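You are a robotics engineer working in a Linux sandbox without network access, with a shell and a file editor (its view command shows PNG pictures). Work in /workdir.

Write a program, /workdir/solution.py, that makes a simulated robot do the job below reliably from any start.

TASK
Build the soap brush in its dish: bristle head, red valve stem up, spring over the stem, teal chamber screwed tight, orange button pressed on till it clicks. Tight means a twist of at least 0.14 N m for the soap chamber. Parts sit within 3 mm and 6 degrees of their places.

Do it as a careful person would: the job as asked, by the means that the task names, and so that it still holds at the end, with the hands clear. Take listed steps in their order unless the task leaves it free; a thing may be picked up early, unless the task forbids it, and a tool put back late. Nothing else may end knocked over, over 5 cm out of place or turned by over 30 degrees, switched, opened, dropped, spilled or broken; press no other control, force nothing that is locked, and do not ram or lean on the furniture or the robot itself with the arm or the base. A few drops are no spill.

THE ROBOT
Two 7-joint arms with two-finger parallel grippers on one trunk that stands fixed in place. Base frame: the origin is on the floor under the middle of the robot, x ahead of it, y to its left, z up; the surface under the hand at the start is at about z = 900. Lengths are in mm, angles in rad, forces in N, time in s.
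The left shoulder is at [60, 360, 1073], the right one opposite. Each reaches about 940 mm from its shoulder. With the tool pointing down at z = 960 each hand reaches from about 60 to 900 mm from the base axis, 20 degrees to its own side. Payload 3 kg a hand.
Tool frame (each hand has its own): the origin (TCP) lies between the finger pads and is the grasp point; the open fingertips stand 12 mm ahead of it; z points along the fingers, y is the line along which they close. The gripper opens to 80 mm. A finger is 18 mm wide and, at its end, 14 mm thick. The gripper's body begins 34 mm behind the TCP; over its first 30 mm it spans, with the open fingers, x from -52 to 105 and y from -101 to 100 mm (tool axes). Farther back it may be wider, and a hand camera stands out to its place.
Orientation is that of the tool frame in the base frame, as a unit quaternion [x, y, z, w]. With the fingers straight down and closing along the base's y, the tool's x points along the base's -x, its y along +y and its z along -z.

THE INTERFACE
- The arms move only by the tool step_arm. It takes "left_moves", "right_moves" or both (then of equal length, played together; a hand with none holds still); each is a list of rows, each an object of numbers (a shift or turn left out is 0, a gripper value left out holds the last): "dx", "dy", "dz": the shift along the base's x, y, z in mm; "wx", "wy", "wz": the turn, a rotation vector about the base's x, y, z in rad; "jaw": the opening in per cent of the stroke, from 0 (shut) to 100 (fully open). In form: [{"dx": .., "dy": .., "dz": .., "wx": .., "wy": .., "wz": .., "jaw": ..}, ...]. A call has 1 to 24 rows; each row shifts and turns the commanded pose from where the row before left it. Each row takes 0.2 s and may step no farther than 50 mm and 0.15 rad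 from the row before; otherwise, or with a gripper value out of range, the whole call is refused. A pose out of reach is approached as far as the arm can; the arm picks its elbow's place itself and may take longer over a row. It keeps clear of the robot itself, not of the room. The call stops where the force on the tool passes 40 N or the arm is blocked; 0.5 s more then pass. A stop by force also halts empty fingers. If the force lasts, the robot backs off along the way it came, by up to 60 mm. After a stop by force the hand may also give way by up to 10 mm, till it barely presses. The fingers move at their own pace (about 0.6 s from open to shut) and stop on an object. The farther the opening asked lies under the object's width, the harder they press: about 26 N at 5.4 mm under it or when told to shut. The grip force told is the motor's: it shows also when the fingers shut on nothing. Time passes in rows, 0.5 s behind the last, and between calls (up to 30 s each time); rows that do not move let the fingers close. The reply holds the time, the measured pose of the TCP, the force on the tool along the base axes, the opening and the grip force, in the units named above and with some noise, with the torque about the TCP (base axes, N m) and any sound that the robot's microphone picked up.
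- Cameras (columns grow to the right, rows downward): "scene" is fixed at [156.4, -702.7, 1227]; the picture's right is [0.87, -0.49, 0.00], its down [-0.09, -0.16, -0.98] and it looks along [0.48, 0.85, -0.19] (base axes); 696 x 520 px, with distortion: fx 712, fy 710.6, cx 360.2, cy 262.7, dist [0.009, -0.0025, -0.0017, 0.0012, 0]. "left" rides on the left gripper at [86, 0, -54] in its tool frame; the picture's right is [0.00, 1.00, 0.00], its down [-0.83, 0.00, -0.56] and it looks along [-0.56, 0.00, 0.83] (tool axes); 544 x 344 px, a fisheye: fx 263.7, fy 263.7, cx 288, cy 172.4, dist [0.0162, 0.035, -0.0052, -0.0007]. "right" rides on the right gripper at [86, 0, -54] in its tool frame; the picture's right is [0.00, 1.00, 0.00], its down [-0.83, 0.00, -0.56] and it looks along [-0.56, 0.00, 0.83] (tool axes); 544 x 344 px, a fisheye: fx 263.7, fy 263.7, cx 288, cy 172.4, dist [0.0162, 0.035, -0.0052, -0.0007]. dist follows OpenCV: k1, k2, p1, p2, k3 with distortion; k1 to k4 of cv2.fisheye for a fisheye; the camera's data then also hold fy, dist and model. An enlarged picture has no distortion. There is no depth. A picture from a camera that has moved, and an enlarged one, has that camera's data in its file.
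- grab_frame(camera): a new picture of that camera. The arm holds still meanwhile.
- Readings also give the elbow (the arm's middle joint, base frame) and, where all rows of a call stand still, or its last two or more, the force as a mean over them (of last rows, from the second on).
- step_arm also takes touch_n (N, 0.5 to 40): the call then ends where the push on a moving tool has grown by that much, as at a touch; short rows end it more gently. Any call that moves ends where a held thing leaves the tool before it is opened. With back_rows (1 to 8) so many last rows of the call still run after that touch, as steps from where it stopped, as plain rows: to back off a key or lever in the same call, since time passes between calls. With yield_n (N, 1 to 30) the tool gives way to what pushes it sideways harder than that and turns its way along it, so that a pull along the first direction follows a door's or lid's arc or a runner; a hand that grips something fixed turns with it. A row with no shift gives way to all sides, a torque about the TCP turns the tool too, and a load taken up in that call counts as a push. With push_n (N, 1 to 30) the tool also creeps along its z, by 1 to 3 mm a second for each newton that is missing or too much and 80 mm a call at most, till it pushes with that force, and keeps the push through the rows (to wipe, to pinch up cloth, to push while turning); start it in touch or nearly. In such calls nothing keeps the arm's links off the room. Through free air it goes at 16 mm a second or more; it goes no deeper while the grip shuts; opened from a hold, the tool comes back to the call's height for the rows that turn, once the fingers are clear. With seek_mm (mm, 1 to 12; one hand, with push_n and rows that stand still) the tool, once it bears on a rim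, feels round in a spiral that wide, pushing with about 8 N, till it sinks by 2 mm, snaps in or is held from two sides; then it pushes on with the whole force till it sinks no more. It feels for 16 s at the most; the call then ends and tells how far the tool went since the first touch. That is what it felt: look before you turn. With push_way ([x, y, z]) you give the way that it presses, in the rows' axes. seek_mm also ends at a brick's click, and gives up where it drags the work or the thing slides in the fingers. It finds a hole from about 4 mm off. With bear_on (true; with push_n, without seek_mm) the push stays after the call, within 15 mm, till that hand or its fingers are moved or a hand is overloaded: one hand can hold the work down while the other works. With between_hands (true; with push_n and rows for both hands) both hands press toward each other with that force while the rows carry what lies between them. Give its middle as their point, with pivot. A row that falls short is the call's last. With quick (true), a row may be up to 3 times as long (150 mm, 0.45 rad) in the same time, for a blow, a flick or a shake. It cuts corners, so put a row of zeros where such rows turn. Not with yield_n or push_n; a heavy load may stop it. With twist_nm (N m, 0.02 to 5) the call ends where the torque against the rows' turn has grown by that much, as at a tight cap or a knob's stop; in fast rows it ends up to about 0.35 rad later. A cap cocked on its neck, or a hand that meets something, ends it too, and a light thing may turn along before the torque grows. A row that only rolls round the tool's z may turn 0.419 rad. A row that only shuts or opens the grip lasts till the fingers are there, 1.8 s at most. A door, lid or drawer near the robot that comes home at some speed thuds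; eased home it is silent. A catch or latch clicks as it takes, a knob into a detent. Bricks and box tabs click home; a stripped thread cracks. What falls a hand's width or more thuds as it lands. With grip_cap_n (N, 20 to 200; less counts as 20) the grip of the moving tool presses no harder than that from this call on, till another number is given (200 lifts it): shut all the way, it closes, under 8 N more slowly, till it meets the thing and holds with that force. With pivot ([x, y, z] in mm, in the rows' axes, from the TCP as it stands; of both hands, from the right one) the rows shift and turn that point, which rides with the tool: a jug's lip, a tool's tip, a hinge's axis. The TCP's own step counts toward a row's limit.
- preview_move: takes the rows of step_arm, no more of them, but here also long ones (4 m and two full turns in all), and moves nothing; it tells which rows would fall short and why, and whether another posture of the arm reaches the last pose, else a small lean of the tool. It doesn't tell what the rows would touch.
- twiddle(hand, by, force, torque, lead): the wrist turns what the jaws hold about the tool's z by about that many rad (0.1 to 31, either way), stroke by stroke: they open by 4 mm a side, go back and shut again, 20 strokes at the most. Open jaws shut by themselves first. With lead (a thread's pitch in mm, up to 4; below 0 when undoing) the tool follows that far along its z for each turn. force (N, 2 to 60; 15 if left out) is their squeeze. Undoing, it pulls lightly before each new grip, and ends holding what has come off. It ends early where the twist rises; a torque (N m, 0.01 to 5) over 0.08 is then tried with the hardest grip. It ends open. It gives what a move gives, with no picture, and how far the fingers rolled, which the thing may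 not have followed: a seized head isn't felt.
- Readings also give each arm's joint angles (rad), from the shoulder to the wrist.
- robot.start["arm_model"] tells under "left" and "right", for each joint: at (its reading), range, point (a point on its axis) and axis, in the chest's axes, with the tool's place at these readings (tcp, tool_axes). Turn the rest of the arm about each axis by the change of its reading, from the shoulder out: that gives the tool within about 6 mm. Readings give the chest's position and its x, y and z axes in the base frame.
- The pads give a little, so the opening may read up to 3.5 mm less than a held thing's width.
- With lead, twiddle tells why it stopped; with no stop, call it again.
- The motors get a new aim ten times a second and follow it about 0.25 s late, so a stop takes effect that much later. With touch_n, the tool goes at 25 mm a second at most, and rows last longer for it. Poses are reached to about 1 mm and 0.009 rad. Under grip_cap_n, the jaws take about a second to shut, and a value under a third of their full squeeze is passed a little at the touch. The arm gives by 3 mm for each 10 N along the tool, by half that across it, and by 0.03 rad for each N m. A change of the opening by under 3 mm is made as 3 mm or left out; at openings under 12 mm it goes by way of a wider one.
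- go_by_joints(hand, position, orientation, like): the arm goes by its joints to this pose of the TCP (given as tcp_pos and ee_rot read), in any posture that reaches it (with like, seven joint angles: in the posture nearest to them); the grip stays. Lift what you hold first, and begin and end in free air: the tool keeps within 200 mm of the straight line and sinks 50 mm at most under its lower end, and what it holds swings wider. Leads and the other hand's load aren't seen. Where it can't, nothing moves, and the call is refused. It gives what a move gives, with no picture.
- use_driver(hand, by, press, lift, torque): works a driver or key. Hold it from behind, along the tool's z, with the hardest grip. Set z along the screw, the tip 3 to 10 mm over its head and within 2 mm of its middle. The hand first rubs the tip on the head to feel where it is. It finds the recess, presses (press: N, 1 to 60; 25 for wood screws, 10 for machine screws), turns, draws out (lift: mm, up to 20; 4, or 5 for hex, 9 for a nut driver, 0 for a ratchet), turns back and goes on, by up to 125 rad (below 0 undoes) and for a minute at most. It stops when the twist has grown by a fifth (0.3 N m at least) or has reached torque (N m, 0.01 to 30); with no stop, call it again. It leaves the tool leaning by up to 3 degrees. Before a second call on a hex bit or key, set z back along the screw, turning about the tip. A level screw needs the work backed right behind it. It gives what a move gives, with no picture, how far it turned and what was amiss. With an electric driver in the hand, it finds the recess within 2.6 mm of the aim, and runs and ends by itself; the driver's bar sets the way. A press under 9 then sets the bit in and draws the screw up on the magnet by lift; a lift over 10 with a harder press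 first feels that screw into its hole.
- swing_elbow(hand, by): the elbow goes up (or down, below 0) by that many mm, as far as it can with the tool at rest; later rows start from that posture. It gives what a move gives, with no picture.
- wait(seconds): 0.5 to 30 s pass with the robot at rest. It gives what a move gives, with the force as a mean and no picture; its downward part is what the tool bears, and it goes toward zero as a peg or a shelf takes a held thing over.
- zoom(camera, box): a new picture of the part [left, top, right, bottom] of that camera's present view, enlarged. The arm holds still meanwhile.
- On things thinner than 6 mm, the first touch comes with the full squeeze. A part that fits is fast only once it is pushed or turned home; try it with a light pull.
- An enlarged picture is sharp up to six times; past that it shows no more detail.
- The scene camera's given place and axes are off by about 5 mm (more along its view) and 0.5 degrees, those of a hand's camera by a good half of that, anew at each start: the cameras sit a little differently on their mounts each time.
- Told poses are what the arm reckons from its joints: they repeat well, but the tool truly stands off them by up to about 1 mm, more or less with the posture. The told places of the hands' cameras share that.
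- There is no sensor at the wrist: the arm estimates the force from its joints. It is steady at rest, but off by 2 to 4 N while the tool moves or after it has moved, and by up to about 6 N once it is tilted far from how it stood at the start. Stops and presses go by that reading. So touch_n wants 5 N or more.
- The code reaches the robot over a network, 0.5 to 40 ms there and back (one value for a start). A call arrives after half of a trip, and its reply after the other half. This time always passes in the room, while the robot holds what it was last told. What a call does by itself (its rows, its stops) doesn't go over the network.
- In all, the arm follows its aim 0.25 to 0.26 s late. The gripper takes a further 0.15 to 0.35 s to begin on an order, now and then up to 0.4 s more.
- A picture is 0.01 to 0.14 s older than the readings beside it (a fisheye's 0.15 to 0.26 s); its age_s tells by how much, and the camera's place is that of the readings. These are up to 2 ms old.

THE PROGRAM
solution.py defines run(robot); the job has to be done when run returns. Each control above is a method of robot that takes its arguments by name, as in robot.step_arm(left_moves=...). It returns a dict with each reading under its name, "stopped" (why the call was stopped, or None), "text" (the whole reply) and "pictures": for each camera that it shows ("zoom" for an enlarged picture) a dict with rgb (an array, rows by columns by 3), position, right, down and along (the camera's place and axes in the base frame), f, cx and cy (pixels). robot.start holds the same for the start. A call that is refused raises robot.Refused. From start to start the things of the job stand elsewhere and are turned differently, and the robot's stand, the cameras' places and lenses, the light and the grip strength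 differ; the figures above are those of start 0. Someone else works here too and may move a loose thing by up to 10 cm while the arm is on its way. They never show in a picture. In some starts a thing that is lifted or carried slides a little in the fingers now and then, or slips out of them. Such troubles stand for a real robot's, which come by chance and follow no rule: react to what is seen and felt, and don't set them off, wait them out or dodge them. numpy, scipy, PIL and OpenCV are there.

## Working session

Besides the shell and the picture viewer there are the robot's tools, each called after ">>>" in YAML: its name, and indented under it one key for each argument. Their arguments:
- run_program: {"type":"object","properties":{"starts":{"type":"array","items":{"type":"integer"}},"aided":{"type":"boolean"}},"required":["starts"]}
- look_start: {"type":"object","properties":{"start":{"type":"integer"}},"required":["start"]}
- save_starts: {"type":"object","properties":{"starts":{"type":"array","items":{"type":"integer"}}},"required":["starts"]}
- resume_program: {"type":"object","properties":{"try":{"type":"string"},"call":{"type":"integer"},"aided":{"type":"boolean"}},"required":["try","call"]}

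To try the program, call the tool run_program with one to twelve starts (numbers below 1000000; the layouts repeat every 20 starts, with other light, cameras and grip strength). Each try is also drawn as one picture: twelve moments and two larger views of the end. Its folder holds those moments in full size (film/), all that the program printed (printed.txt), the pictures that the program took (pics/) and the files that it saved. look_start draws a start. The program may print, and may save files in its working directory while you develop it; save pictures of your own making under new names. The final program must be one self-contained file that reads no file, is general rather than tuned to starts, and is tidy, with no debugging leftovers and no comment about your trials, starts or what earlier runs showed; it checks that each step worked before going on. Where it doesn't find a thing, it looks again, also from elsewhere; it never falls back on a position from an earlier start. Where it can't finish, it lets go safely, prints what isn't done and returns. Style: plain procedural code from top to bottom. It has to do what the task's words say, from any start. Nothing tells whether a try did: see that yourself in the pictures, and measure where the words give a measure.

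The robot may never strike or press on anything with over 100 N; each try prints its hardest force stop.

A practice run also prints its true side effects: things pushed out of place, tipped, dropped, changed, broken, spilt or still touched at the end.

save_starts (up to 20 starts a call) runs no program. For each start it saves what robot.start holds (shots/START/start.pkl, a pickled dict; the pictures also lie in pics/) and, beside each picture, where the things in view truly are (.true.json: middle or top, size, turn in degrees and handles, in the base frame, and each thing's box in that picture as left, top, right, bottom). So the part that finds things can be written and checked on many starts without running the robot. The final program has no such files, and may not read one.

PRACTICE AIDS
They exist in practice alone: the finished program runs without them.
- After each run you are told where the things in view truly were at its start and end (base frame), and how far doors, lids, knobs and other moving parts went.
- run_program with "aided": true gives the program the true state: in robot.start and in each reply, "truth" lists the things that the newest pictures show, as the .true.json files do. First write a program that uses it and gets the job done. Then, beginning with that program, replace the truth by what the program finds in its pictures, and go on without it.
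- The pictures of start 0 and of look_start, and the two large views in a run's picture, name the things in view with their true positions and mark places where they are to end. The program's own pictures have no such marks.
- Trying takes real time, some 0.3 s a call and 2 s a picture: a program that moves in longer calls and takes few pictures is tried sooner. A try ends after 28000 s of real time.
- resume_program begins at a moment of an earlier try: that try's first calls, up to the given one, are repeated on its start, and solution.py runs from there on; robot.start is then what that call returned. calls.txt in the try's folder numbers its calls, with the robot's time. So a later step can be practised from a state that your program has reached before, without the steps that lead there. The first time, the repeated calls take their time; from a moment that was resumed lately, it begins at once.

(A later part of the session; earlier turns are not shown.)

```bash
cd /workdir && cat runs/020_start8/log.txt | cut -c1-200
```

```text
>> search
    1 t2 r n8  [ 380.  -440.8 1219.7] yaw0 lean0.0 o80.0 F[0.9 1.4 0.3] Tz0.03  
    2 t4 l n9  [ 463.3   40.6 1140.2] yaw-39 lean0.1 o80.0 F[-0.1  0.6  0.3] Tz0.01  
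    3   spot dish q0.40 [579.3 -94.7 900.9 t0.0] true [581 -94 900-916 t0]  0.5s
    3   spot valve q0.52 [456.4 12.9 901.3 t0.0] true [458 14 900-944 t0]  0.2s
    3   spot chamber q0.58 [639.4 3.3 900.4 t0.0] true [641 4 900-952 t0]  0.5s
    3   spot button q0.88 [514.0 54.7 901.4 t0.0] true [516 56 900-923 t0]  0.2s
    7   spot head q0.39 [459.0 163.0 901.8 t0.0] true [461 164 900-946 t0]  0.6s
    7   spot spring q0.61 [631.0 141.1 896.7 t0.0] true [629 142 900-924 t0]  0.3s
    8 t16 l n13  [ 553.4  -20.7 1140. ] yaw-124 lean0.2 o80.0 F[-0.3  1.1 -0.1] Tz-0.08  
    9   spot dish q0.50 [580.0 -92.4 901.1 t0.0] true [581 -94 900-916 t0]  0.4s
   15   spot head q0.42 [460.2 165.3 902.0 t0.0] true [461 164 900-946 t0]  0.7s
>> pick head
>> calibrate left
   16 t26 l n18  [580.5 -92.8 999.5] yaw-1 lean0.0 o80.0 F[ 0.6 -0.1  1. ] Tz0.05  
   17   fit_near dish q0.50 [580.3 -95.5 900.8 t0.0] true [581 -94 900-916 t0]  0.4s
   18 t30 l n13  [579.8 -96.  999.4] yaw-81 lean0.1 o80.0 F[-2.5  1.   0.9] Tz0.02  
   19   fit_near dish q0.56 [579.2 -93.8 901.1 t0.0] true [581 -94 900-916 t0]  0.4s
   20 t34 l n12  [579.5 -94.6 999. ] yaw-156 lean0.3 o80.0 F[-0.9  2.   1.7] Tz0.02  
   21   fit_near dish q0.52 [580.6 -92.7 900.8 t0.0] true [581 -94 900-916 t0]  0.5s
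   offsets {'left': array([-0.5,  1.4,  0.9])}
   22 t38 l n19  [460.5 165.8 975.5] yaw-26 lean0.2 o80.0 F[-1.9  1.1  0.7] Tz0.01  
   23 t40 l n1  [460.6 165.8 975.6] yaw-26 lean0.2 o73.9 F[-1.8  1.   0.7] Tz0.01  
   24   fit_near head q0.48 [460.6 164.2 900.0 t0.0] true [461 164 900-946 t0]  0.1s
   25 t41 l n3  [460.3 164.1 965.9] yaw-26 lean0.2 o73.9 F[-1.4  1.   0.5] Tz-0.04  
   26 t43 l n7 {'touch_n': 6} [460.1 164.9 933.6] yaw-26 lean0.2 o73.9 F[-1.1  0.9  2.9] Tz0.06  
   27 t44 l n1  [460.1 164.9 933.2] yaw-26 lean0.1 o52.8 F[-1.   1.   2.9] Tz0.07  
>> put head
   28 t46 l n5  [460.1 164.4 999.2] yaw-26 lean0.1 o52.8 F[-1.2  0.6  0. ] Tz-0.02  
   29 t49 l n12  [580.8 -93.1 998.7] yaw-56 lean0.1 o52.8 F[-0.4  1.6 -1. ] Tz-0.05  
   30 t50 l n3  [580.8 -92.9 971.2] yaw-56 lean0.1 o52.8 F[-1.   1.8  0. ] Tz-0.02  
   31   fit_held head q0.34 [581.3 -93.4 938.1 t0.2] true [581 -93 938-984 t0] held [-0.7  0.1 33.1] guess [-0.7 -0.  33.2] 0.1s
   31   fit_near dish q0.52 [580.9 -94.2 900.0 t0.0] true [581 -94 900-916 t0]  0.1s
   32 t51 l n3  [580.  -93.9 959.1] yaw-56 lean0.1 o52.8 F[-1.5  2.3  0.2] Tz0.04  
   33 t54 l n9 {'touch_n': 6} [580.4 -93.7 937.9] yaw-56 lean0.1 o52.8 F[-1.9  1.3  5.8] Tz0.0  
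   34 t55 l n1  [580.4 -93.7 938. ] yaw-56 lean0.1 o73.9 F[-0.9  0.1  0.5] Tz0.01  
   35 t56 l n4  [580.2 -93.6 977.2] yaw-56 lean0.1 o73.9 F[-0.9 -0.3 -0.5] Tz-0.01  
   36   fit_askew head q0.45 [580.5 -93.8 905.4 t0.0] true [581 -94 905-951 t0]  0.2s
>> pick valve
   37 t59 l n8  [455.7  12.7 977.3] yaw-41 lean0.0 o73.9 F[-1.7  0.6 -0.3] Tz-0.01  
   38 t60 l n3  [456.1  12.7 973.3] yaw-41 lean0.0 o73.9 F[-1.8 -0.2  0.3] Tz-0.03  
   39 t62 l n1  [456.1  12.7 973.3] yaw-41 lean0.0 o28.2 F[-1.9 -0.2  0.3] Tz-0.04  
   40   fit_near valve q0.53 [458.0 13.6 900.0 t0.0] true [458 14 900-944 t0]  0.1s
   41 t63 l n3  [457.7  12.9 963.5] yaw-41 lean0.0 o28.2 F[-1.   0.2  0.7] Tz0.02  
   42 t65 l n6 {'touch_n': 6} [458.1  14.  934.8] yaw-41 lean0.0 o28.2 F[-0.9  0.1  1. ] Tz0.06  
   43 t66 l n1  [458.2  14.  934.8] yaw-41 lean0.0 o7.4 F[-0.9  0.2  0.8] Tz0.05  
>> put valve
   44 t67 l n5  [ 458.    14.4 1000.8] yaw-41 lean0.0 o7.4 F[-1.8  0.7  1.2] Tz0.03  
   45 t69 l n8  [ 580.4  -94.2 1007.8] yaw-41 lean0.0 o7.4 F[-0.9  0.2 -0.8] Tz-0.05  
   46   fit_held valve q0.43 [580.5 -94.3 973.4 t0.0] true [581 -94 973-1017 t0] held [-0.1  0.  34.4] guess [-0.1  0.  34.8] 0.0s
   46   fit_near head q0.41 [580.4 -93.8 905.4 t0.0] true [581 -94 905-951 t0]  0.1s
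   47 t71 l n3  [580.5 -94.2 996.2] yaw-41 lean0.0 o7.4 F[0.1 0.5 0.6] Tz-0.03  
   48 t73 l n9 {'touch_n': 6} [580.7 -94.1 973.2] yaw-41 lean0.0 o7.4 F[-0.6  0.3  3.7] Tz-0.01  
   49 t74 l n1  [580.5 -94.2 970.7] yaw-41 lean0.0 o28.2 F[-0.4 -0.9  0.2] Tz-0.01  
   50 t75 l n4  [ 580.5  -93.8 1010. ] yaw-41 lean0.0 o28.2 F[-2.   0.7  0.2] Tz-0.03  
   51   fit_askew valve q0.55 [580.5 -94.0 939.1 t0.0] true [581 -94 939-983 t0]  0.1s
>> pick spring
   52 t79 l n11  [ 630.4  140.7 1008.7] yaw-51 lean0.1 o28.2 F[-1.3  0.4  1.3] Tz-0.05  
   53 t81 l n4  [631.5 140.7 953.6] yaw-51 lean0.1 o28.2 F[0.8 0.6 1.1] Tz-0.02  
   54 t82 l n1  [631.4 140.8 953.7] yaw-51 lean0.1 o24.3 F[0.8 0.5 1.2] Tz-0.02  
   55   fit_near spring q0.50 [628.9 141.1 899.8 t0.0] true [629 142 900-924 t0]  0.1s
   56 t84 l n4  [ 631.1  140.7 1009. ] yaw-51 lean0.1 o24.3 F[-1.4 -0.1  1.3] Tz-0.02  
   57 t86 l n6  [ 628.4  141.8 1008.8] yaw-81 lean0.1 o24.3 F[-0.9  1.4  1.2] Tz0.04  
   58 t87 l n4  [628.6 141.2 953.8] yaw-81 lean0.1 o24.3 F[-0.1  1.8  0.4] Tz-0.13  
   59   fit_near spring q0.52 [628.9 141.1 899.8 t0.0] true [629 142 900-924 t0]  0.1s
   60 t90 l n4  [ 628.9  141.5 1009.6] yaw-81 lean0.1 o24.3 F[-0.7  0.5 -0.3] Tz-0.15  
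   61 t94 l n14  [ 629.   140.9 1009.8] yaw9 lean0.3 o24.3 F[-0.5 -0.6  1.6] Tz-0.07  
   62 t95 l n4  [629.2 141.2 953.4] yaw9 lean0.0 o24.3 F[ 0.8  2.2 -0.8] Tz-0.02  
   63   fit_near spring q0.46 [629.4 141.8 899.8 t0.0] true [629 142 900-924 t0]  0.1s
   64 t96 l n3  [629.7 141.9 943.9] yaw9 lean0.0 o24.3 F[ 0.1  2.7 -1. ] Tz-0.01  
   65 t98 l n5 {'touch_n': 6} [629.6 141.6 920.5] yaw9 lean0.0 o24.3 F[-1.   0.4  0.1] Tz-0.03  
   66 t99 l n1  [629.5 141.6 920.4] yaw9 lean0.0 o14.1 F[-1.   0.4  0.1] Tz-0.03  
>> put spring
   67 t100 l n6  [ 629.1  142.  1017.3] yaw9 lean0.0 o14.1 F[-0.5  3.9 -0.9] Tz-0.03  
   68 t103 l n11  [ 580.6  -93.8 1025.5] yaw-41 lean0.1 o14.1 F[ 0.2  0.4 -0.4] Tz-0.03  
   69   fit_held spring q0.45 [580.6 -93.7 1004.4 t0.1] true [580 -93 1005-1029 t0] held [ 0.1  0.  21.1] guess [ 0.1 -0.  20.6] 0.0s
   69   fit_near valve q0.56 [580.7 -94.1 939.1 t0.0] true [581 -94 939-983 t0]  0.1s
   70 t105 l n3  [ 580.5  -93.7 1014.4] yaw-41 lean0.1 o14.1 F[0.6 0.9 1.2] Tz-0.05  
   71 t108 l n14 {'touch_n': 6} [581.  -94.4 977.1] yaw-41 lean0.3 o14.1 F[0.1 0.9 5.2] Tz-0.05  
   72 t109 l n1  [580.9 -94.4 977.1] yaw-41 lean0.1 o24.0 F[0.6 0.1 1.1] Tz-0.05  
   73 t111 l n4  [ 581.   -94.3 1009.8] yaw-41 lean0.1 o24.0 F[-1.5  1.2  0.5] Tz-0.1  
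   74   fit_askew spring q0.46 [581.6 -95.0 955.7 t0.0] true [581 -94 957-981 t0]  0.1s
>> pick chamber
   75 t114 l n7  [ 639.4    3.6 1008.4] yaw-76 lean0.2 o24.0 F[-0.7  0.4 -0.1] Tz-0.06  
   76 t115 l n3  [639.3   3.  981.9] yaw-76 lean0.2 o24.0 F[-1.7  0.3  0.5] Tz-0.04  
   77 t116 l n1  [639.2   3.1 981.9] yaw-76 lean0.2 o71.7 F[-1.8  0.3  0.6] Tz-0.03  
   78   fit_near chamber q0.51 [640.7 3.8 900.0 t0.0] true [641 4 900-952 t0]  0.2s
   79 t118 l n3  [640.    3.6 971.7] yaw-76 lean0.2 o71.7 F[-1.6 -0.3  0. ] Tz0.03  
   80 t120 l n8 {'touch_n': 6} [640.9   4.1 934.3] yaw-76 lean0.1 o71.7 F[-1.6  1.6  0. ] Tz-0.01  
   81 t121 l n1  [640.9   4.2 934.1] yaw-76 lean0.1 o51.5 F[-1.6  1.7  0. ] Tz-0.05  
>> put chamber
   82 t123 l n6  [ 640.9    4.  1031.5] yaw-76 lean0.1 o51.5 F[-1.2  1.2 -0.1] Tz-0.04  
   83 t125 l n7  [ 580.   -93.5 1039. ] yaw-41 lean0.2 o51.5 F[-1.   1.8  1.2] Tz-0.03  
   84   fit_held chamber q0.39 [580.3 -93.6 1005.0 t0.1] true [580 -93 1005-1057 t0] held [-0.2  0.1 34. ] guess [-0.2  0.  34.1] 0.1s
   84   fit_near head q0.34 [579.9 -94.2 905.4 t0.0] true [581 -94 905-951 t0]  0.1s
   85 t126 l n3  [ 579.5  -94.  1027.4] yaw-41 lean0.2 o51.5 F[-0.6  1.1  0.1] Tz-0.04  
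   86 t130 l n18 {'touch_n': 6} [580.  -94.2 979.1] yaw-41 lean0.2 o51.5 F[-2.7  1.6  3.8] Tz-0.01  
   87 t132 l n1  [579.9 -93.9 976.9] yaw-41 lean0.2 o72.6 F[-2.6  1.1  0.7] Tz0.02  
   88 t133 l n4  [ 579.4  -94.  1024.5] yaw-41 lean0.2 o72.6 F[-1.5  0.5  0.8] Tz-0.02  
   89   fit_askew chamber q0.52 [579.9 -93.8 945.3 t0.0] true [580 -94 945-997 t0]  0.3s
>> screw
   90   fit_near chamber q0.51 [579.8 -93.9 945.3 t0.0] true [580 -94 945-997 t0]  0.3s
   91 t137 l n13  [ 579.6  -93.7 1023.8] yaw46 lean0.2 o72.6 F[-0.8  0.8  1.4] Tz-0.02  
   92 t138 l n3  [ 579.5  -94.  1014.9] yaw46 lean0.2 o72.6 F[-1.   0.2  0.3] Tz-0.08  
   93 t140 l n8 {'touch_n': 6} [579.6 -94.3 979.3] yaw46 lean0.2 o72.6 F[-1.   0.2  0.7] Tz0.02  
   94 t142 l n1  [579.6 -94.3 979.1] yaw46 lean0.2 o51.2 F[-1.   0.3  0.6] Tz0.04  
   95 t147 l n23 {'push_n': 10} [579.5 -94.6 977.3] yaw-206 lean0.1 o51.2 F[-1.5  1.7 11.1] Tz0.05  
   96 t148 l n5 {'push_n': 1} [579.6 -93.3 977.4] yaw-206 lean0.1 o51.2 F[-0.2  1.7  0.8] Tz-0.1  
   97 t149 l n1  [579.6 -93.3 977.4] yaw-206 lean0.1 o72.3 F[-0.3  1.3  0.1] Tz-0.1  
   98 t155 l n24  [579.6 -93.7 977. ] yaw-17 lean0.1 o72.3 F[-0.4 -1.3  0.1] Tz-0.1  
   99 t157 l n10  [580.1 -93.3 977.1] yaw46 lean0.1 o72.3 F[-0.3  1.7  0.7] Tz0.04  
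  100 t159 l n1  [580.5 -93.6 977.1] yaw46 lean0.1 o51.5 F[-0.5  1.8  0.8] Tz0.04  
  101 t164 l n23 {'push_n': 10} [579.3 -93.5 975.2] yaw-206 lean0.3 o51.5 F[-1.   1.4  8.2] Tz0.04  
  102 t166 l n5 {'push_n': 1} [580.2 -93.7 975.5] yaw-206 lean0.0 o51.5 F[-0.5  2.5  1. ] Tz-0.06  
  103 t166 l n1  [580.4 -93.8 975.5] yaw-206 lean0.0 o72.3 F[-0.6  2.4  1.2] Tz-0.05  
  104 t172 l n24  [580.6 -93.8 975.5] yaw-17 lean0.2 o72.3 F[0.4 2.6 1.8] Tz-0.03  
  105 t174 l n10  [580.4 -93.9 975.9] yaw45 lean0.4 o72.3 F[-1.   1.2  0.3] Tz-0.03  
  106 t176 l n1  [580.5 -93.9 976. ] yaw45 lean0.4 o51.2 F[-1.   1.1  0.3] Tz-0.04  
  107 t181 l n23 {'push_n': 10} [578.7 -94.4 974.1] yaw-169 lean0.2 o51.2 F[-3.9  1.6 10.8] Tz0.01  
  108 t183 l n5 {'push_n': 1} [581.2 -93.4 974.8] yaw-169 lean0.2 o51.2 F[-1.2  1.2  0.6] Tz0.06  
  109 t184 l n1  [581.2 -93.5 974.8] yaw-169 lean0.2 o72.3 F[-1.2  1.1  0.7] Tz0.07  
  110 t189 l n24  [579.4 -93.4 975. ] yaw22 lean0.2 o72.3 F[-1.3 -0.1  0. ] Tz0.02  
  111 t191 l n5  [579.1 -93.3 974.8] yaw45 lean0.3 o72.3 F[-2.3  0.1  1.2] Tz0.05  
  112 t192 l n1  [579.1 -93.3 974.9] yaw45 lean0.3 o50.9 F[-2.2  0.2  1.2] Tz0.08  
  113 t194 l n5 {'push_n': 25} [579.1 -93.7 974.1] yaw45 lean0.6 o50.9 F[-2.1  1.2 23.2] Tz0.0  
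  114 t197 l n24 {'push_n': 25, 'twist_nm': 0.22} [579.7 -92.9 972.7] yaw27 lean0.3 o50.9 F[-0.9 -0.1  2.2] Tz-0.03 STOP stopped in row 8 (left h 
  115 t198 l n5 {'push_n': 25} [579.5 -93.6 972.4] yaw27 lean0.5 o50.9 F[-1.9  2.5 24. ] Tz-0.03  
  116 t199 l n24 {'push_n': 25, 'twist_nm': 0.22} [579.7 -93.9 973.1] yaw25 lean0.6 o50.9 F[-0.4 -1.7  2.8] Tz0.0 STOP stopped in row 3 (left h 
  117 t201 l n5 {'push_n': 1} [579.6 -93.9 973.1] yaw25 lean0.7 o50.9 F[-0.7 -1.9  0.5] Tz0.0  
  118 t202 l n1  [579.6 -93.9 973. ] yaw25 lean0.6 o71.7 F[-0.7 -1.7  0.1] Tz0.0  
  119 t203 l n4  [ 579.6  -94.  1025.5] yaw25 lean0.7 o71.7 F[-2.7  0.6  1. ] Tz-0.02  
  120   fit_near chamber q0.58 [581.1 -94.1 939.2 t0.0] true [582 -94 939-991 t0]  0.3s
>> centre 1.2
  121   fit_near dish q0.65 [580.8 -94.8 900.0 t0.0] true [582 -95 900-916 t0]  0.1s
  122   fit_near chamber q0.59 [581.1 -94.1 939.2 t0.0] true [582 -94 939-991 t0]  0.1s
>> pick button
  123 t207 l n10  [ 513.9   53.9 1018.8] yaw-34 lean0.2 o71.7 F[-0.6 -1.3  0.8] Tz-0.03  
  124 t208 l n5  [514.2  55.  953.6] yaw-34 lean0.2 o71.7 F[-0.8  1.3  0. ] Tz0.15  
  125 t209 l n1  [514.2  55.  953.6] yaw-34 lean0.2 o53.8 F[-0.8  1.3  0. ] Tz0.15  
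  126   fit_near button q0.03 [508.1 42.5 900.0 t0.0] true [498 -2 900-923 t0]  0.1s
  126   fit_near button q0.06 [511.9 45.3 921.2 t0.0] true [498 -2 900-923 t0]  0.1s
Trouble: the button is not where it was seen.
>> free_hands
  127 t211 l n5  [ 514.1   54.8 1017.3] yaw-34 lean0.2 o53.8 F[-0.4  0.1 -0.5] Tz0.07  
>> review
  128 t213 l n8  [ 580.6  -95.9 1018.9] yaw-41 lean0.2 o53.8 F[-1.7  1.6  0.8] Tz-0.05  
  129   fit_near dish q0.62 [581.0 -94.8 900.0 t0.0] true [582 -95 900-916 t0]  0.1s
  130   fit_askew head q0.55 [581.2 -94.3 904.9 t0.0] true [582 -94 905-951 t0]  0.1s
  131   fit_askew chamber q0.53 [581.1 -94.3 939.2 t0.0] true [582 -94 939-991 t0]  0.2s
  132   fit_askew button q0.21 [574.2 -89.2 979.8 t0.0] true [498 -2 900-923 t0]  1.2s
>> search
  133 t216 l n1  [ 580.5  -95.7 1019. ] yaw-41 lean0.2 o79.7 F[-1.7  1.7  0.9] Tz-0.05  
  134 t219 l n12  [ 422.8  115.4 1140. ] yaw-34 lean0.3 o79.7 F[-2.6 -0.1  0.7] Tz-0.06  
  135   spot button q0.84 [496.3 -2.4 900.8 t0.0] true [498 -2 900-923 t0]  1.5s
>> centre 1.2
  136 t224 l n12  [ 581.1  -95.2 1019. ] yaw-41 lean0.3 o79.7 F[-0.2  0.7 -0.5] Tz0.02  
  137   fit_near dish q0.62 [581.4 -95.1 900.0 t0.0] true [582 -95 900-916 t0]  0.2s
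  138   fit_near chamber q0.54 [581.2 -94.2 939.2 t0.0] true [582 -94 939-991 t0]  0.2s
>> pick button
  139 t227 l n8  [ 495.8   -2.6 1016.9] yaw-85 lean0.4 o79.7 F[ 1.1 -0.4  0.3] Tz-0.07  
  140 t228 l n5  [496.6  -2.6 953.9] yaw-85 lean0.4 o79.7 F[-2.2 -0.2  1.6] Tz0.0  
  141 t229 l n1  [496.6  -2.6 953.9] yaw-85 lean0.4 o53.8 F[-2.2 -0.2  1.6] Tz0.0  
  142   fit_near button q0.78 [497.1 -2.7 900.0 t0.0] true [498 -2 900-923 t0]  0.1s
  143 t231 l n3  [496.8  -2.9 943.6] yaw-85 lean0.4 o53.8 F[-1.1  1.1  1.4] Tz0.01  
  144 t232 l n5 {'touch_n': 6} [496.6  -3.5 919.1] yaw-85 lean0.4 o53.8 F[-0.8  1.5  0.4] Tz0.13  
  145 t234 l n1  [496.6  -3.4 919.1] yaw-85 lean0.3 o37.1 F[-0.8  1.5  0.2] Tz0.15  
>> put button
  146 t235 l n6  [ 497.    -3.5 1023.8] yaw-85 lean0.4 o37.1 F[-1.   1.1  0.7] Tz-0.13  
  147 t238 l n8  [ 582.   -94.1 1032. ] yaw-41 lean0.6 o37.1 F[-1.4  1.   1.3] Tz-0.09  
  148   fit_held button q0.40 [581.5 -93.7 1013.4 t0.5] true [582 -94 1013-1037 t0] held [ 0.7 -0.1 18.6] guess [ 0.7 -0.  19.1] 0.0s
  148   fit_near chamber q0.48 [581.3 -93.8 939.2 t0.0] true [582 -94 939-991 t0]  0.1s
  149 t239 l n3  [ 581.8  -93.9 1020.2] yaw-41 lean0.6 o38.7 F[-1.7 -0.6  0.7] Tz-0.04  
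  150 t241 l n7 {'touch_n': 6} [ 582.   -94.5 1005. ] yaw-41 lean0.6 o38.7 F[-0.8 -1.1  2.9] Tz-0.04 STOP stopped in row 7 (left h 
  151 t242 l n1  [ 581.9  -94.5 1004.9] yaw-41 lean0.6 o53.8 F[-0.8 -1.1  2. ] Tz-0.05  
  152 t243 l n4  [ 581.9  -94.1 1037.8] yaw-41 lean0.6 o53.8 F[-1.9 -0.6  0.3] Tz-0.09  
  153   fit_askew button q0.81 [581.5 -93.7 986.6 t0.0] true [582 -94 986-1010 t0]  0.1s
>> press
  154   fit_near button q0.80 [581.4 -93.7 986.6 t0.0] true [582 -94 986-1010 t0]  0.1s
  155 t245 l n3  [ 581.1  -93.8 1035.7] yaw-41 lean0.2 o53.8 F[-1.2 -0.9  0.5] Tz-0.09  
  156 t246 l n1  [ 581.1  -93.8 1035.8] yaw-41 lean0.2 o0.0 F[-1.2 -0.8  0.5] Tz-0.09  
  157 t250 l n16 {'touch_n': 12} [ 581.3  -94.3 1020.2] yaw-41 lean0.5 o0.0 F[-0.6  0.3  1.6] Tz0.05 STOP stopped in row 16 (left  HEARD snap
  158 t251 l n3  [ 581.1  -93.1 1036.2] yaw-41 lean0.1 o0.0 F[-0.5  0.1  0.9] Tz-0.06  
  159 t252 l n1  [ 581.3  -93.1 1036.4] yaw-41 lean0.4 o72.0 F[ 0.1 -0.3  1. ] Tz0.01  
>> centre 1.5
  160   fit_near dish q0.64 [580.9 -94.9 900.0 t0.0] true [582 -95 900-916 t0]  0.1s
  161   fit_near chamber q0.49 [581.4 -94.3 939.2 t0.0] true [582 -94 939-991 t0]  0.1s
  162   fit_askew button q0.77 [581.5 -94.4 985.3 t0.0] true [582 -94 985-1009 t0]  0.1s
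The brush is built.
>> free_hands
  163 t255 l n6  [ 580.7  -92.8 1149.8] yaw-41 lean0.1 o72.0 F[-0.7  0.4 -0.4] Tz-0.05  
CPU 33.284139496 {'tight', 'clicked'}
END dish[582 -95 900-916 t0] head[582 -94 905-951 t0] valve[581 -94 939-983 t0] spring[581 -93 957-981 t0] chamber[582 -94 939-991 t0] button[582 -94 985-1009 t0]
```

>>> run_program:
  starts: [14,15,16,17,18,19]
  aided: true

```text
start 14: the program crashed; ended at 92 s after 62 calls; force stops 0; side effects: none; picture: runs/021_start14/film.png
truly, at the start (base frame, mm): brush dish middle [560.0, -165.0, 908.0], turned -47.0 degrees; bristle head middle [413.0, 92.0, 923.0], turned -18.0 degrees; brush valve middle [462.0, 33.0, 922.0], turned 74.0 degrees; valve spring middle [529.0, -35.0, 912.0], turned 128.0 degrees; soap chamber middle [625.0, -44.0, 926.0], turned -22.0 degrees; push button middle [476.0, -71.0, 912.0], turned 75.0 degrees; kitchen scale tare button middle [584.0, 118.0, 919.0], slid to -0.0 (shut 0.0, open 2.0); kitchen scale middle [601.0, 219.0, 909.0], turned -42.0 degrees; dish cloth middle [755.0, 16.0, 904.0], its own corners [[621.0, 16.0, 903.0], [755.0, -118.0, 904.0], [886.0, 18.0, 903.0], [755.0, 146.0, 903.0]], 100% lying open; kitchen roll middle [750.0, 424.0, 1024.0], turned -45.0 degrees; milk jug middle [799.0, 269.0, 950.0], turned -135.0 degrees; blender speed dial middle [861.0, 111.0, 985.0], turned to 0.0 degrees (shut 0.0, open 120.0)
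truly, at the end (base frame, mm): brush dish middle [560.0, -165.0, 908.0], turned -47.0 degrees; bristle head middle [561.0, -166.0, 928.0], turned -27.0 degrees; brush valve middle [561.0, -167.0, 961.0], turned 68.0 degrees; valve spring middle [562.0, -168.0, 969.0], turned 77.0 degrees; soap chamber middle [625.0, -44.0, 926.0], turned -22.0 degrees; push button middle [476.0, -71.0, 912.0], turned 75.0 degrees; dish cloth middle [755.0, 16.0, 904.0], its own corners [[621.0, 16.0, 903.0], [755.0, -118.0, 904.0], [886.0, 18.0, 903.0], [755.0, 146.0, 903.0]], 100% lying open; kitchen scale tare button middle [584.0, 118.0, 919.0], slid to -0.0 (shut 0.0, open 2.0); mug of coffee middle [902.0, -138.0, 947.0], turned -75.0 degrees; kitchen scale middle [601.0, 219.0, 909.0], turned -42.0 degrees; blender speed dial middle [861.0, 111.0, 985.0], turned to 0.0 degrees (shut 0.0, open 120.0); dial middle [955.0, -21.0, 948.0], turned to 0.0 degrees (shut 0.0, open 355.0); kitchen timer middle [955.0, -21.0, 917.0], turned -45.0 degrees
truly, parts that move: kitchen scale tare button slides from 0 (shut) to 2 (open) mm: -0 at the start, -0 to -0 on the way, -0 at the end; blender speed dial turns from 0 (shut) to 120 (open) degrees: 0 at the start, 0 to 0 on the way, 0 at the end; dial turns from 0 (shut) to 355 (open) degrees: 0 at the start, 0 to 0 on the way, 0 at the end
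Traceback (most recent call last):
  File "solution.py", line 1060, in run
    _run(_Spy(robot))
    ~~~~^^^^^^^^^^^^^
  File "solution.py", line 979, in run
    build()
    ~~~~~^^
  File "solution.py", line 961, in build
    install(name)
    ~~~~~~~^^^^^^
  File "solution.py", line 849, in install
    if not examine(hand, name):
           ~~~~~~~^^^^^^^^^^^^
  File "solution.py", line 670, in examine
    for other in later[1:] + [name] * (quality <= FAIR_FIT and name in places):
                             ~~~~~~~^~~~~~~~~~~~~~~~~~~~~~~~~~~~~~~~~~~~~~~~~~
TypeError: can't multiply sequence by non-int of type 'numpy.bool'

start 15: the program ran to its end; ended at 273 s after 162 calls; force stops 0; side effects: none; picture: runs/021_start15/film.png
truly, at the start (base frame, mm): brush dish middle [424.0, 89.0, 908.0], turned -41.0 degrees; bristle head middle [381.0, 214.0, 923.0], turned 37.0 degrees; brush valve middle [290.0, 109.0, 922.0], turned -68.0 degrees; valve spring middle [380.0, -16.0, 912.0], turned -7.0 degrees; soap chamber middle [546.0, 43.0, 926.0], turned -107.0 degrees; push button middle [457.0, -9.0, 912.0], turned 63.0 degrees; knob middle [750.0, 495.0, 1175.0], turned -45.0 degrees; kitchen scale middle [601.0, 290.0, 909.0], turned -42.0 degrees; kitchen scale tare button middle [584.0, 189.0, 919.0], slid to -0.0 (shut 0.0, open 2.0); mug of coffee middle [902.0, -67.0, 947.0], turned -75.0 degrees; kitchen roll middle [750.0, 495.0, 1024.0], turned -45.0 degrees; dish cloth middle [755.0, 86.0, 904.0], its own corners [[621.0, 86.0, 903.0], [755.0, -47.0, 904.0], [886.0, 89.0, 903.0], [755.0, 217.0, 903.0]], 100% lying open
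truly, at the end (base frame, mm): brush dish middle [424.0, 89.0, 908.0], turned -43.0 degrees; bristle head middle [424.0, 89.0, 928.0], turned 11.0 degrees; brush valve middle [425.0, 89.0, 961.0], turned -68.0 degrees; valve spring middle [425.0, 90.0, 969.0], turned -100.0 degrees; soap chamber middle [424.0, 89.0, 965.0], turned -133.0 degrees; push button middle [424.0, 89.0, 998.0], turned 54.0 degrees; kitchen scale tare button middle [584.0, 189.0, 919.0], slid to -0.0 (shut 0.0, open 2.0); kitchen scale middle [601.0, 290.0, 909.0], turned -42.0 degrees; dish cloth middle [755.0, 86.0, 904.0], its own corners [[621.0, 86.0, 903.0], [755.0, -47.0, 904.0], [886.0, 89.0, 903.0], [755.0, 217.0, 903.0]], 100% lying open
truly, parts that move: kitchen scale tare button slides from 0 (shut) to 2 (open) mm: -0 at the start, -0 to -0 on the way, -0 at the end; blender speed dial turns from 0 (shut) to 120 (open) degrees: 0 at the start, 0 to 0 on the way, 0 at the end; left crockery cupboard door turns from 0 (shut) to 100 (open) degrees: 0 at the start, 0 to 0 on the way, 0 at the end; dial turns from 0 (shut) to 355 (open) degrees: 0 at the start, 0 to 0 on the way, 0 at the end
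161 The brush is built.

start 16: the program ran to its end; ended at 1675 s after 957 calls; force stops 0; side effects: sb head on the floor; sb valve on the floor; sb spring on the floor; sb chamber on the floor; picture: runs/021_start16/film.png
truly, at the start (base frame, mm): brush dish middle [409.0, 26.0, 908.0], turned -45.0 degrees; bristle head middle [471.0, -148.0, 923.0], turned -158.0 degrees; brush valve middle [450.0, 83.0, 922.0], turned -120.0 degrees; valve spring middle [550.0, -72.0, 912.0], turned 83.0 degrees; soap chamber middle [577.0, -10.0, 926.0], turned 70.0 degrees; push button middle [468.0, -39.0, 912.0], turned -80.0 degrees; knob middle [749.0, 425.0, 1175.0], turned -45.0 degrees; kitchen scale middle [601.0, 219.0, 909.0], turned -42.0 degrees; kitchen scale tare button middle [584.0, 119.0, 919.0], slid to -0.0 (shut 0.0, open 2.0); kitchen roll middle [749.0, 425.0, 1024.0], turned -45.0 degrees; dish cloth middle [755.0, 16.0, 904.0], its own corners [[621.0, 16.0, 903.0], [755.0, -117.0, 904.0], [886.0, 18.0, 903.0], [754.0, 146.0, 903.0]], 100% lying open; mug of coffee middle [902.0, -138.0, 947.0], turned -75.0 degrees; milk jug middle [799.0, 269.0, 950.0], turned -135.0 degrees; kitchen roll stand middle [749.0, 425.0, 1037.0], turned -45.0 degrees
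truly, at the end (base frame, mm): brush dish middle [409.0, 26.0, 908.0], turned -45.0 degrees; bristle head middle [319.0, -390.0, 27.0], turned 93.0 degrees; brush valve middle [366.0, -384.0, 17.0], turned -86.0 degrees; valve spring middle [374.0, -384.0, 19.0], turned -92.0 degrees; soap chamber middle [362.0, -385.0, 26.0], turned 106.0 degrees; push button middle [520.0, -93.0, 912.0], turned -76.0 degrees; kitchen scale tare button middle [584.0, 119.0, 919.0], slid to -0.0 (shut 0.0, open 2.0); kitchen scale middle [601.0, 219.0, 909.0], turned -42.0 degrees; knob middle [749.0, 425.0, 1175.0], turned -45.0 degrees; kitchen roll middle [749.0, 425.0, 1024.0], turned -45.0 degrees; dish cloth middle [755.0, 16.0, 904.0], its own corners [[621.0, 16.0, 903.0], [755.0, -117.0, 904.0], [886.0, 18.0, 903.0], [754.0, 146.0, 903.0]], 100% lying open
truly, parts that move: kitchen scale tare button slides from 0 (shut) to 2 (open) mm: -0 at the start, -0 to -0 on the way, -0 at the end; blender speed dial turns from 0 (shut) to 120 (open) degrees: 0 at the start, 0 to 0 on the way, 0 at the end; dial turns from 0 (shut) to 355 (open) degrees: 0 at the start, 0 to 0 on the way, 0 at the end
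79 Trouble: the chamber does not sit right.
142 Trouble: cannot see the chamber, valve.
205 Trouble: cannot see the chamber, valve.
269 Trouble: cannot see the chamber, valve.
332 Trouble: cannot see the chamber, valve.
394 Trouble: cannot see the chamber, valve.
457 Trouble: cannot see the chamber, valve.
519 Trouble: cannot see the chamber, valve.
582 Trouble: cannot see the chamber, valve.
644 Trouble: cannot see the chamber, valve.
707 Trouble: cannot see the chamber, valve.
769 Trouble: cannot see the chamber, valve.
832 Trouble: cannot see the chamber, valve.
894 Trouble: cannot see the chamber, valve.
957 Trouble: cannot see the chamber, valve.
957 Not done: head not in place, valve not in place, spring not in place, chamber not in place, button not in place, chamber not tight, button not clicked.

start 17: the program ran to its end; ended at 407 s after 222 calls; force stops 0; side effects: none; picture: runs/021_start17/film.png
truly, at the start (base frame, mm): brush dish middle [436.0, 16.0, 908.0], turned -51.0 degrees; bristle head middle [384.0, 112.0, 923.0], turned -40.0 degrees; brush valve middle [347.0, 64.0, 922.0], turned -91.0 degrees; valve spring middle [608.0, -97.0, 912.0], turned 150.0 degrees; soap chamber middle [547.0, -23.0, 926.0], turned -84.0 degrees; push button middle [517.0, 122.0, 912.0], turned -163.0 degrees; kitchen scale tare button middle [620.0, 154.0, 919.0], slid to -0.0 (shut 0.0, open 2.0); kitchen scale middle [636.0, 255.0, 909.0], turned -42.0 degrees; dish cloth middle [790.0, 51.0, 904.0], its own corners [[656.0, 51.0, 903.0], [790.0, -82.0, 904.0], [922.0, 54.0, 903.0], [790.0, 182.0, 903.0]], 100% lying open; kitchen roll middle [785.0, 460.0, 1024.0], turned -45.0 degrees; milk jug middle [834.0, 304.0, 950.0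], turned -135.0 degrees; blender speed dial middle [896.0, 147.0, 985.0], turned to 0.0 degrees (shut 0.0, open 120.0)
truly, at the end (base frame, mm): brush dish middle [436.0, 16.0, 908.0], turned -51.0 degrees; bristle head middle [436.0, 16.0, 928.0], turned -3.0 degrees; brush valve middle [435.0, 16.0, 961.0], turned -88.0 degrees; valve spring middle [568.0, -79.0, 907.0], turned 80.0 degrees; soap chamber middle [547.0, -23.0, 926.0], turned -84.0 degrees; push button middle [517.0, 122.0, 912.0], turned -163.0 degrees; kitchen scale tare button middle [620.0, 154.0, 919.0], slid to -0.0 (shut 0.0, open 2.0); dish cloth middle [790.0, 51.0, 904.0], its own corners [[656.0, 51.0, 903.0], [790.0, -82.0, 904.0], [922.0, 54.0, 903.0], [790.0, 182.0, 903.0]], 100% lying open; kitchen scale middle [636.0, 255.0, 909.0], turned -42.0 degrees; blender speed dial middle [896.0, 147.0, 985.0], turned to 0.0 degrees (shut 0.0, open 120.0); mug of coffee middle [937.0, -102.0, 947.0], turned -75.0 degrees; blender jug middle [979.0, 195.0, 1153.0], turned -45.0 degrees; dial middle [990.0, 15.0, 948.0], turned to 0.0 degrees (shut 0.0, open 355.0); blender lid middle [962.0, 213.0, 1262.0], turned -45.0 degrees; kitchen roll middle [785.0, 460.0, 1024.0], turned -45.0 degrees
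truly, parts that move: kitchen scale tare button slides from 0 (shut) to 2 (open) mm: -0 at the start, -0 to -0 on the way, -0 at the end; blender speed dial turns from 0 (shut) to 120 (open) degrees: 0 at the start, 0 to 0 on the way, 0 at the end; dial turns from 0 (shut) to 355 (open) degrees: 0 at the start, 0 to 0 on the way, 0 at the end
52 Trouble: the spring slipped out of the fingers.
122 Trouble: the spring is not where it was seen.
140 Trouble: the spring is not where it was seen.
179 Trouble: the right hand did not get there (out of reach).
180 Trouble: the right hand did not get there (out of reach).
187 Trouble: the right hand did not get there (out of reach).
188 Trouble: the right hand did not get there (out of reach).
195 Trouble: the right hand did not get there (out of reach).
196 Trouble: the right hand did not get there (out of reach).
203 Trouble: the right hand did not get there (out of reach).
204 Trouble: the right hand did not get there (out of reach).
211 Trouble: the right hand did not get there (out of reach).
212 Trouble: the right hand did not get there (out of reach).
219 Trouble: the right hand did not get there (out of reach).
220 Trouble: the right hand did not get there (out of reach).
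220 Not done: spring not in place, chamber not in place, button not in place, chamber not tight, button not clicked.

start 18: the program ran to its end; ended at 1025 s after 340 calls; force stops 0; side effects: none; picture: runs/021_start18/film.png
truly, at the start (base frame, mm): brush dish middle [694.0, 104.0, 908.0], turned -109.0 degrees; bristle head middle [795.0, 221.0, 923.0], turned 129.0 degrees; brush valve middle [608.0, -2.0, 922.0], turned 123.0 degrees; valve spring middle [817.0, -25.0, 912.0], turned 108.0 degrees; soap chamber middle [765.0, -101.0, 926.0], turned 58.0 degrees; push button middle [671.0, -2.0, 912.0], turned 86.0 degrees; kitchen scale tare button middle [897.0, 70.0, 919.0], slid to -0.0 (shut 0.0, open 2.0); dish cloth middle [945.0, -123.0, 904.0], its own corners [[850.0, -28.0, 903.0], [851.0, -217.0, 904.0], [1039.0, -214.0, 903.0], [1037.0, -31.0, 903.0]], 100% lying open; mug of coffee middle [940.0, -335.0, 947.0], turned -120.0 degrees
truly, at the end (base frame, mm): brush dish middle [695.0, 104.0, 908.0], turned -111.0 degrees; bristle head middle [599.0, 161.0, 923.0], turned 87.0 degrees; brush valve middle [599.0, 161.0, 956.0], turned 100.0 degrees; soap chamber middle [599.0, 161.0, 960.0], turned 99.0 degrees; push button middle [671.0, -2.0, 912.0], turned 86.0 degrees
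truly, parts that move: kitchen scale tare button slides from 0 (shut) to 2 (open) mm: -0 at the start, -0 to -0 on the way, -0 at the end; blender speed dial turns from 0 (shut) to 120 (open) degrees: 0 at the start, 0 to 0 on the way, 0 at the end; dial turns from 0 (shut) to 355 (open) degrees: 0 at the start, 0 to 0 on the way, 0 at the end
159 Trouble: the chamber is not where it was seen.
206 Trouble: no hand can get at the head.
214 Trouble: the head is not where it was seen.
223 Trouble: the head is not where it was seen.
233 Trouble: the head is not where it was seen.
242 Trouble: the head is not where it was seen.
252 Trouble: the head is not where it was seen.
264 Trouble: the head is not where it was seen.
273 Trouble: the head is not where it was seen.
283 Trouble: the head is not where it was seen.
307 Trouble: the head is not where it was seen.
313 Trouble: no hand can get at the head.
320 Trouble: no hand can get at the head.
329 Trouble: no hand can get at the head.
340 Trouble: no hand can get at the head.
340 Not done: head not in place, valve not in place, spring not in place, chamber not in place, button not in place, button not clicked.

start 19: the program ran to its end; ended at 234 s after 141 calls; force stops 0; side effects: none; picture: runs/021_start19/film.png
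truly, at the start (base frame, mm): brush dish middle [471.0, 9.0, 908.0], turned 141.0 degrees; bristle head middle [331.0, 78.0, 923.0], turned -165.0 degrees; brush valve middle [387.0, 161.0, 922.0], turned 83.0 degrees; valve spring middle [573.0, 70.0, 912.0], turned 120.0 degrees; soap chamber middle [596.0, -16.0, 926.0], turned -9.0 degrees; push button middle [525.0, -82.0, 912.0], turned -110.0 degrees; kitchen scale tare button middle [584.0, 189.0, 919.0], slid to -0.0 (shut 0.0, open 2.0); kitchen scale middle [601.0, 290.0, 909.0], turned -42.0 degrees; knob middle [750.0, 495.0, 1175.0], turned -45.0 degrees; dish cloth middle [755.0, 86.0, 904.0], its own corners [[621.0, 86.0, 903.0], [755.0, -47.0, 904.0], [886.0, 89.0, 903.0], [755.0, 217.0, 903.0]], 100% lying open; kitchen roll middle [750.0, 495.0, 1024.0], turned -45.0 degrees; milk jug middle [799.0, 339.0, 950.0], turned -135.0 degrees; blender speed dial middle [861.0, 182.0, 985.0], turned to 0.0 degrees (shut 0.0, open 120.0); mug of coffee middle [902.0, -67.0, 947.0], turned -75.0 degrees
truly, at the end (base frame, mm): brush dish middle [472.0, 8.0, 908.0], turned 139.0 degrees; bristle head middle [472.0, 8.0, 928.0], turned 150.0 degrees; brush valve middle [472.0, 9.0, 961.0], turned 24.0 degrees; valve spring middle [472.0, 9.0, 969.0], turned -31.0 degrees; soap chamber middle [472.0, 8.0, 965.0], turned -43.0 degrees; push button middle [472.0, 8.0, 997.0], turned 73.0 degrees; kitchen scale tare button middle [584.0, 189.0, 919.0], slid to -0.0 (shut 0.0, open 2.0); dish cloth middle [755.0, 86.0, 904.0], its own corners [[621.0, 86.0, 903.0], [755.0, -47.0, 904.0], [886.0, 89.0, 903.0], [755.0, 217.0, 903.0]], 100% lying open; kitchen scale middle [601.0, 290.0, 909.0], turned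 -42.0 degrees
truly, parts that move: kitchen scale tare button slides from 0 (shut) to 2 (open) mm: -0 at the start, -0 to -0 on the way, -0 at the end; blender speed dial turns from 0 (shut) to 120 (open) degrees: 0 at the start, 0 to 0 on the way, 0 at the end; dial turns from 0 (shut) to 355 (open) degrees: 0 at the start, 0 to 0 on the way, 0 at the end
140 The brush is built.
```

```bash
cd /workdir && grep -n "" runs/021_start16/log.txt | sed -n 60,125p | cut -d: -f2- | cut -c1-220
```

```text
   46 t77 r n4  [ 559.3  -66.4 1010.6] yaw45 lean15.2 o24.2 F[-1.   1.3 -1.9] Tz-0.25  
   47 t78 r n4  [ 549.5  -71.7 1010.3] yaw31 lean15.2 o24.2 F[0.5 1.7 0.4] Tz-0.07  
   48 t80 r n4  [549.9 -71.8 953.8] yaw31 lean15.2 o24.2 F[-1.4  2.  -0.2] Tz-0.17  
   49   fit_near spring q0.34 [549.7 -72.1 899.8 t0.0] true [550 -72 900-924 t0]  0.1s
   49   fit_near spring q0.37 [552.5 -70.7 898.1 t0.0] true [550 -72 900-924 t0]  0.2s
   50 t86 r n4  [ 550.   -71.7 1010.7] yaw31 lean15.2 o24.2 F[-1.4  0.4 -0.9] Tz0.08  
   51 t88 r n6  [ 550.3  -72.1 1010.6] yaw60 lean15.2 o24.2 F[-0.5  1.2 -1.3] Tz-0.08  
   52 t89 r n4  [548.9 -72.1 953.8] yaw60 lean15.2 o24.2 F[-0.8  1.9  0. ] Tz-0.17  
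   53   fit_near spring q0.31 [549.7 -72.2 899.8 t0.0] true [550 -72 900-924 t0]  0.0s
   53   fit_near spring q0.38 [551.2 -69.7 898.1 t0.0] true [550 -72 900-924 t0]  0.1s
   54 t90 r n3  [549.3 -72.6 943.9] yaw60 lean15.2 o24.2 F[-0.8  1.1 -1.4] Tz0.02  
   55 t92 r n5 {'touch_n': 6} [549.7 -72.4 920.3] yaw60 lean15.2 o24.2 F[ 0.6  1.5 -0.6] Tz0.07  
   56 t93 r n1  [549.8 -72.4 920.3] yaw60 lean15.2 o13.9 F[ 0.6  1.4 -0.6] Tz0.06  
>> put spring
   57 t95 r n6  [ 549.6  -72.5 1017. ] yaw60 lean15.2 o13.9 F[-1.2  1.7 -1.3] Tz-0.2  
   58 t97 r n8  [ 409.5   25.9 1024.5] yaw48 lean15.3 o13.9 F[-0.7  1.4  0. ] Tz0.0  
   59   fit_held spring q0.49 [409.8 25.9 1003.9 t0.1] true [410 26 1004-1028 t0] held [ 5.3 -0.2 19.9] guess [ 5.2  0.  19.8] 0.0s
   59   fit_near valve q0.62 [409.7 26.7 938.4 t0.0] true [409 26 939-983 t0]  0.1s
   60 t98 r n3  [ 409.5   26.5 1012.3] yaw48 lean15.3 o13.9 F[-0.5  1.  -0.8] Tz-0.05  
   61 t102 r n13 {'touch_n': 6} [410.   26.6 977.3] yaw48 lean15.3 o13.9 F[-0.1  1.4  0.3] Tz0.0 STOP stopped in row 13 (right 
   62 t102 r n1  [410.   26.5 977.2] yaw48 lean15.3 o23.8 F[0.  1.6 0. ] Tz0.01  
   63 t104 r n4  [ 409.3   26.9 1010.2] yaw48 lean15.3 o23.8 F[-0.9  1.4 -0.4] Tz-0.12  
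   64   fit_askew spring q0.44 [412.0 28.5 955.5 t0.0] true [410 27 957-981 t0]  0.1s
>> pick chamber
   65 t107 r n8  [ 578.8   -5.4 1009.7] yaw34 lean0.2 o23.8 F[-1.1  0.3  0.3] Tz-0.17  
   66 t108 r n3  [579.3  -5.  981.9] yaw34 lean0.2 o23.8 F[ 0.2  0.9 -0.8] Tz-0.1  
   67 t109 r n1  [579.2  -5.  981.9] yaw34 lean0.2 o71.5 F[ 0.1  0.9 -0.8] Tz-0.11  
   68   fit_near chamber q0.67 [576.7 -9.9 900.0 t0.0] true [577 -10 900-952 t0]  0.1s
   69 t110 r n3  [576.7  -9.9 971.9] yaw34 lean0.1 o71.5 F[-0.2  1.  -0.6] Tz0.15  
   70 t112 r n8 {'touch_n': 6} [576.3  -9.5 934.7] yaw34 lean0.2 o71.5 F[0.1 0.6 1.1] Tz0.02  
   71 t114 r n1  [576.4  -9.6 934.7] yaw34 lean0.2 o50.6 F[0.3 0.6 1. ] Tz0.02  
>> put chamber
   72 t116 r n6  [ 576.6  -10.1 1031.8] yaw34 lean0.2 o50.6 F[-0.3  0.8 -1.3] Tz-0.05  
   73 t118 r n8  [ 409.3   25.9 1038.9] yaw48 lean0.3 o50.6 F[-0.2  1.4 -0.4] Tz0.1  
   74   fit_held chamber q0.55 [409.6 25.7 1004.1 t0.3] true [409 26 1004-1057 t0] held [-0.1 -0.4 34.8] guess [-0.1  0.  34.7] 0.1s
   74   fit_near head q0.47 [409.3 26.1 905.0 t0.0] true [410 26 905-951 t0]  0.1s
   75 t120 r n3  [ 408.4   26.6 1027.5] yaw48 lean0.3 o50.6 F[-1.3  1.  -0.2] Tz0.11  
   76 t124 r n17 {'touch_n': 6} [408.8  26.8 979.8] yaw48 lean0.3 o50.6 F[-0.7 -1.2  0.9] Tz0.26 STOP stopped in row 17 (right 
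   77 t125 r n1  [408.8  26.8 979.6] yaw48 lean0.3 o71.5 F[-0.6 -0.8 -0.6] Tz0.25  
   78 t126 r n4  [ 408.6   26.3 1024.7] yaw48 lean0.1 o71.8 F[ 0.5 -0.2 -1.4] Tz-0.17  
   79   fit_askew chamber q0.14 [414.8 19.5 946.3 t0.0] true [416 20 990-1045 t2]  3.4s
Trouble: the chamber does not sit right.
>> free_hands
>> review
   80   fit_near dish q0.48 [409.2 26.0 900.0 t0.0] true [409 26 900-916 t0]  0.1s
   81   fit_askew head q0.07 [393.1 20.6 916.3 t24.8] true [415 21 950-998 t2]  4.2s
>> search
   82 t135 r n1  [ 408.7   26.3 1024.3] yaw48 lean0.1 o79.7 F[ 0.5 -0.1 -1.5] Tz-0.17  
   83 t137 r n8  [ 336.1  -54.9 1139.2] yaw48 lean0.1 o79.7 F[ 0.   0.6 -1.1] Tz-0.12  
   85   spot spring q0.41 [444.8 -180.6 888.9 t90.0] true [370 -359 11-28 t92]  1.6s
   85   spot head q0.40 [384.8 -143.3 901.5 t90.0] true [316 -364 -4-59 t91]  5.9s
   86   spot spring q0.44 [276.8 -92.5 919.6 t90.0] true [374 -384 9-28 t89]  1.7s
   86   spot head q0.37 [282.1 -34.3 901.0 t90.0] true [319 -390 -12-66 t92]  5.2s
   89 t187 r n13  [ 415.6   21.4 1139.7] yaw134 lean0.1 o79.7 F[ 0.2  0.2 -0.2] Tz0.23  
   91   spot spring q0.36 [354.6 -106.8 894.7 t90.0] true [374 -384 9-28 t89]  1.4s
   93   spot spring q0.30 [537.6 193.4 887.7 t90.0] true [374 -384 9-28 t89]  1.4s
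   93   spot head q0.39 [600.3 128.0 916.9 t90.0] true [319 -390 -12-66 t92]  6.3s
   97   spot spring q0.32 [537.6 193.5 887.7 t90.0] true [374 -384 9-28 t89]  1.5s
   98   spot spring q0.37 [33.9 -25.1 898.1 t90.0] true [374 -384 9-28 t89]  1.9s
  100 t264 r n21  [ 362.1   40.3 1139.8] yaw-15 lean0.3 o79.7 F[ 0.7  0.2 -0.2] Tz0.06  
  101   spot spring q0.45 [293.8 -52.6 891.6 t90.0] true [374 -384 9-28 t89]  1.5s
  102   spot spring q0.45 [302.8 -56.7 878.4 t90.0] true [374 -384 9-28 t89]  1.9s
  103   spot spring q0.44 [293.2 -49.1 894.1 t90.0] true [374 -384 9-28 t89]  2.3s
  105   spot spring q0.36 [319.7 193.3 926.5 t90.0] true [374 -384 9-28 t89]  2.1s
  105   spot head q0.64 [296.6 179.0 956.2 t180.0] true [319 -390 -12-66 t92]  7.0s
  106   spot spring q0.48 [293.1 -49.4 897.2 t90.0] true [374 -384 9-28 t89]  2.6s
```

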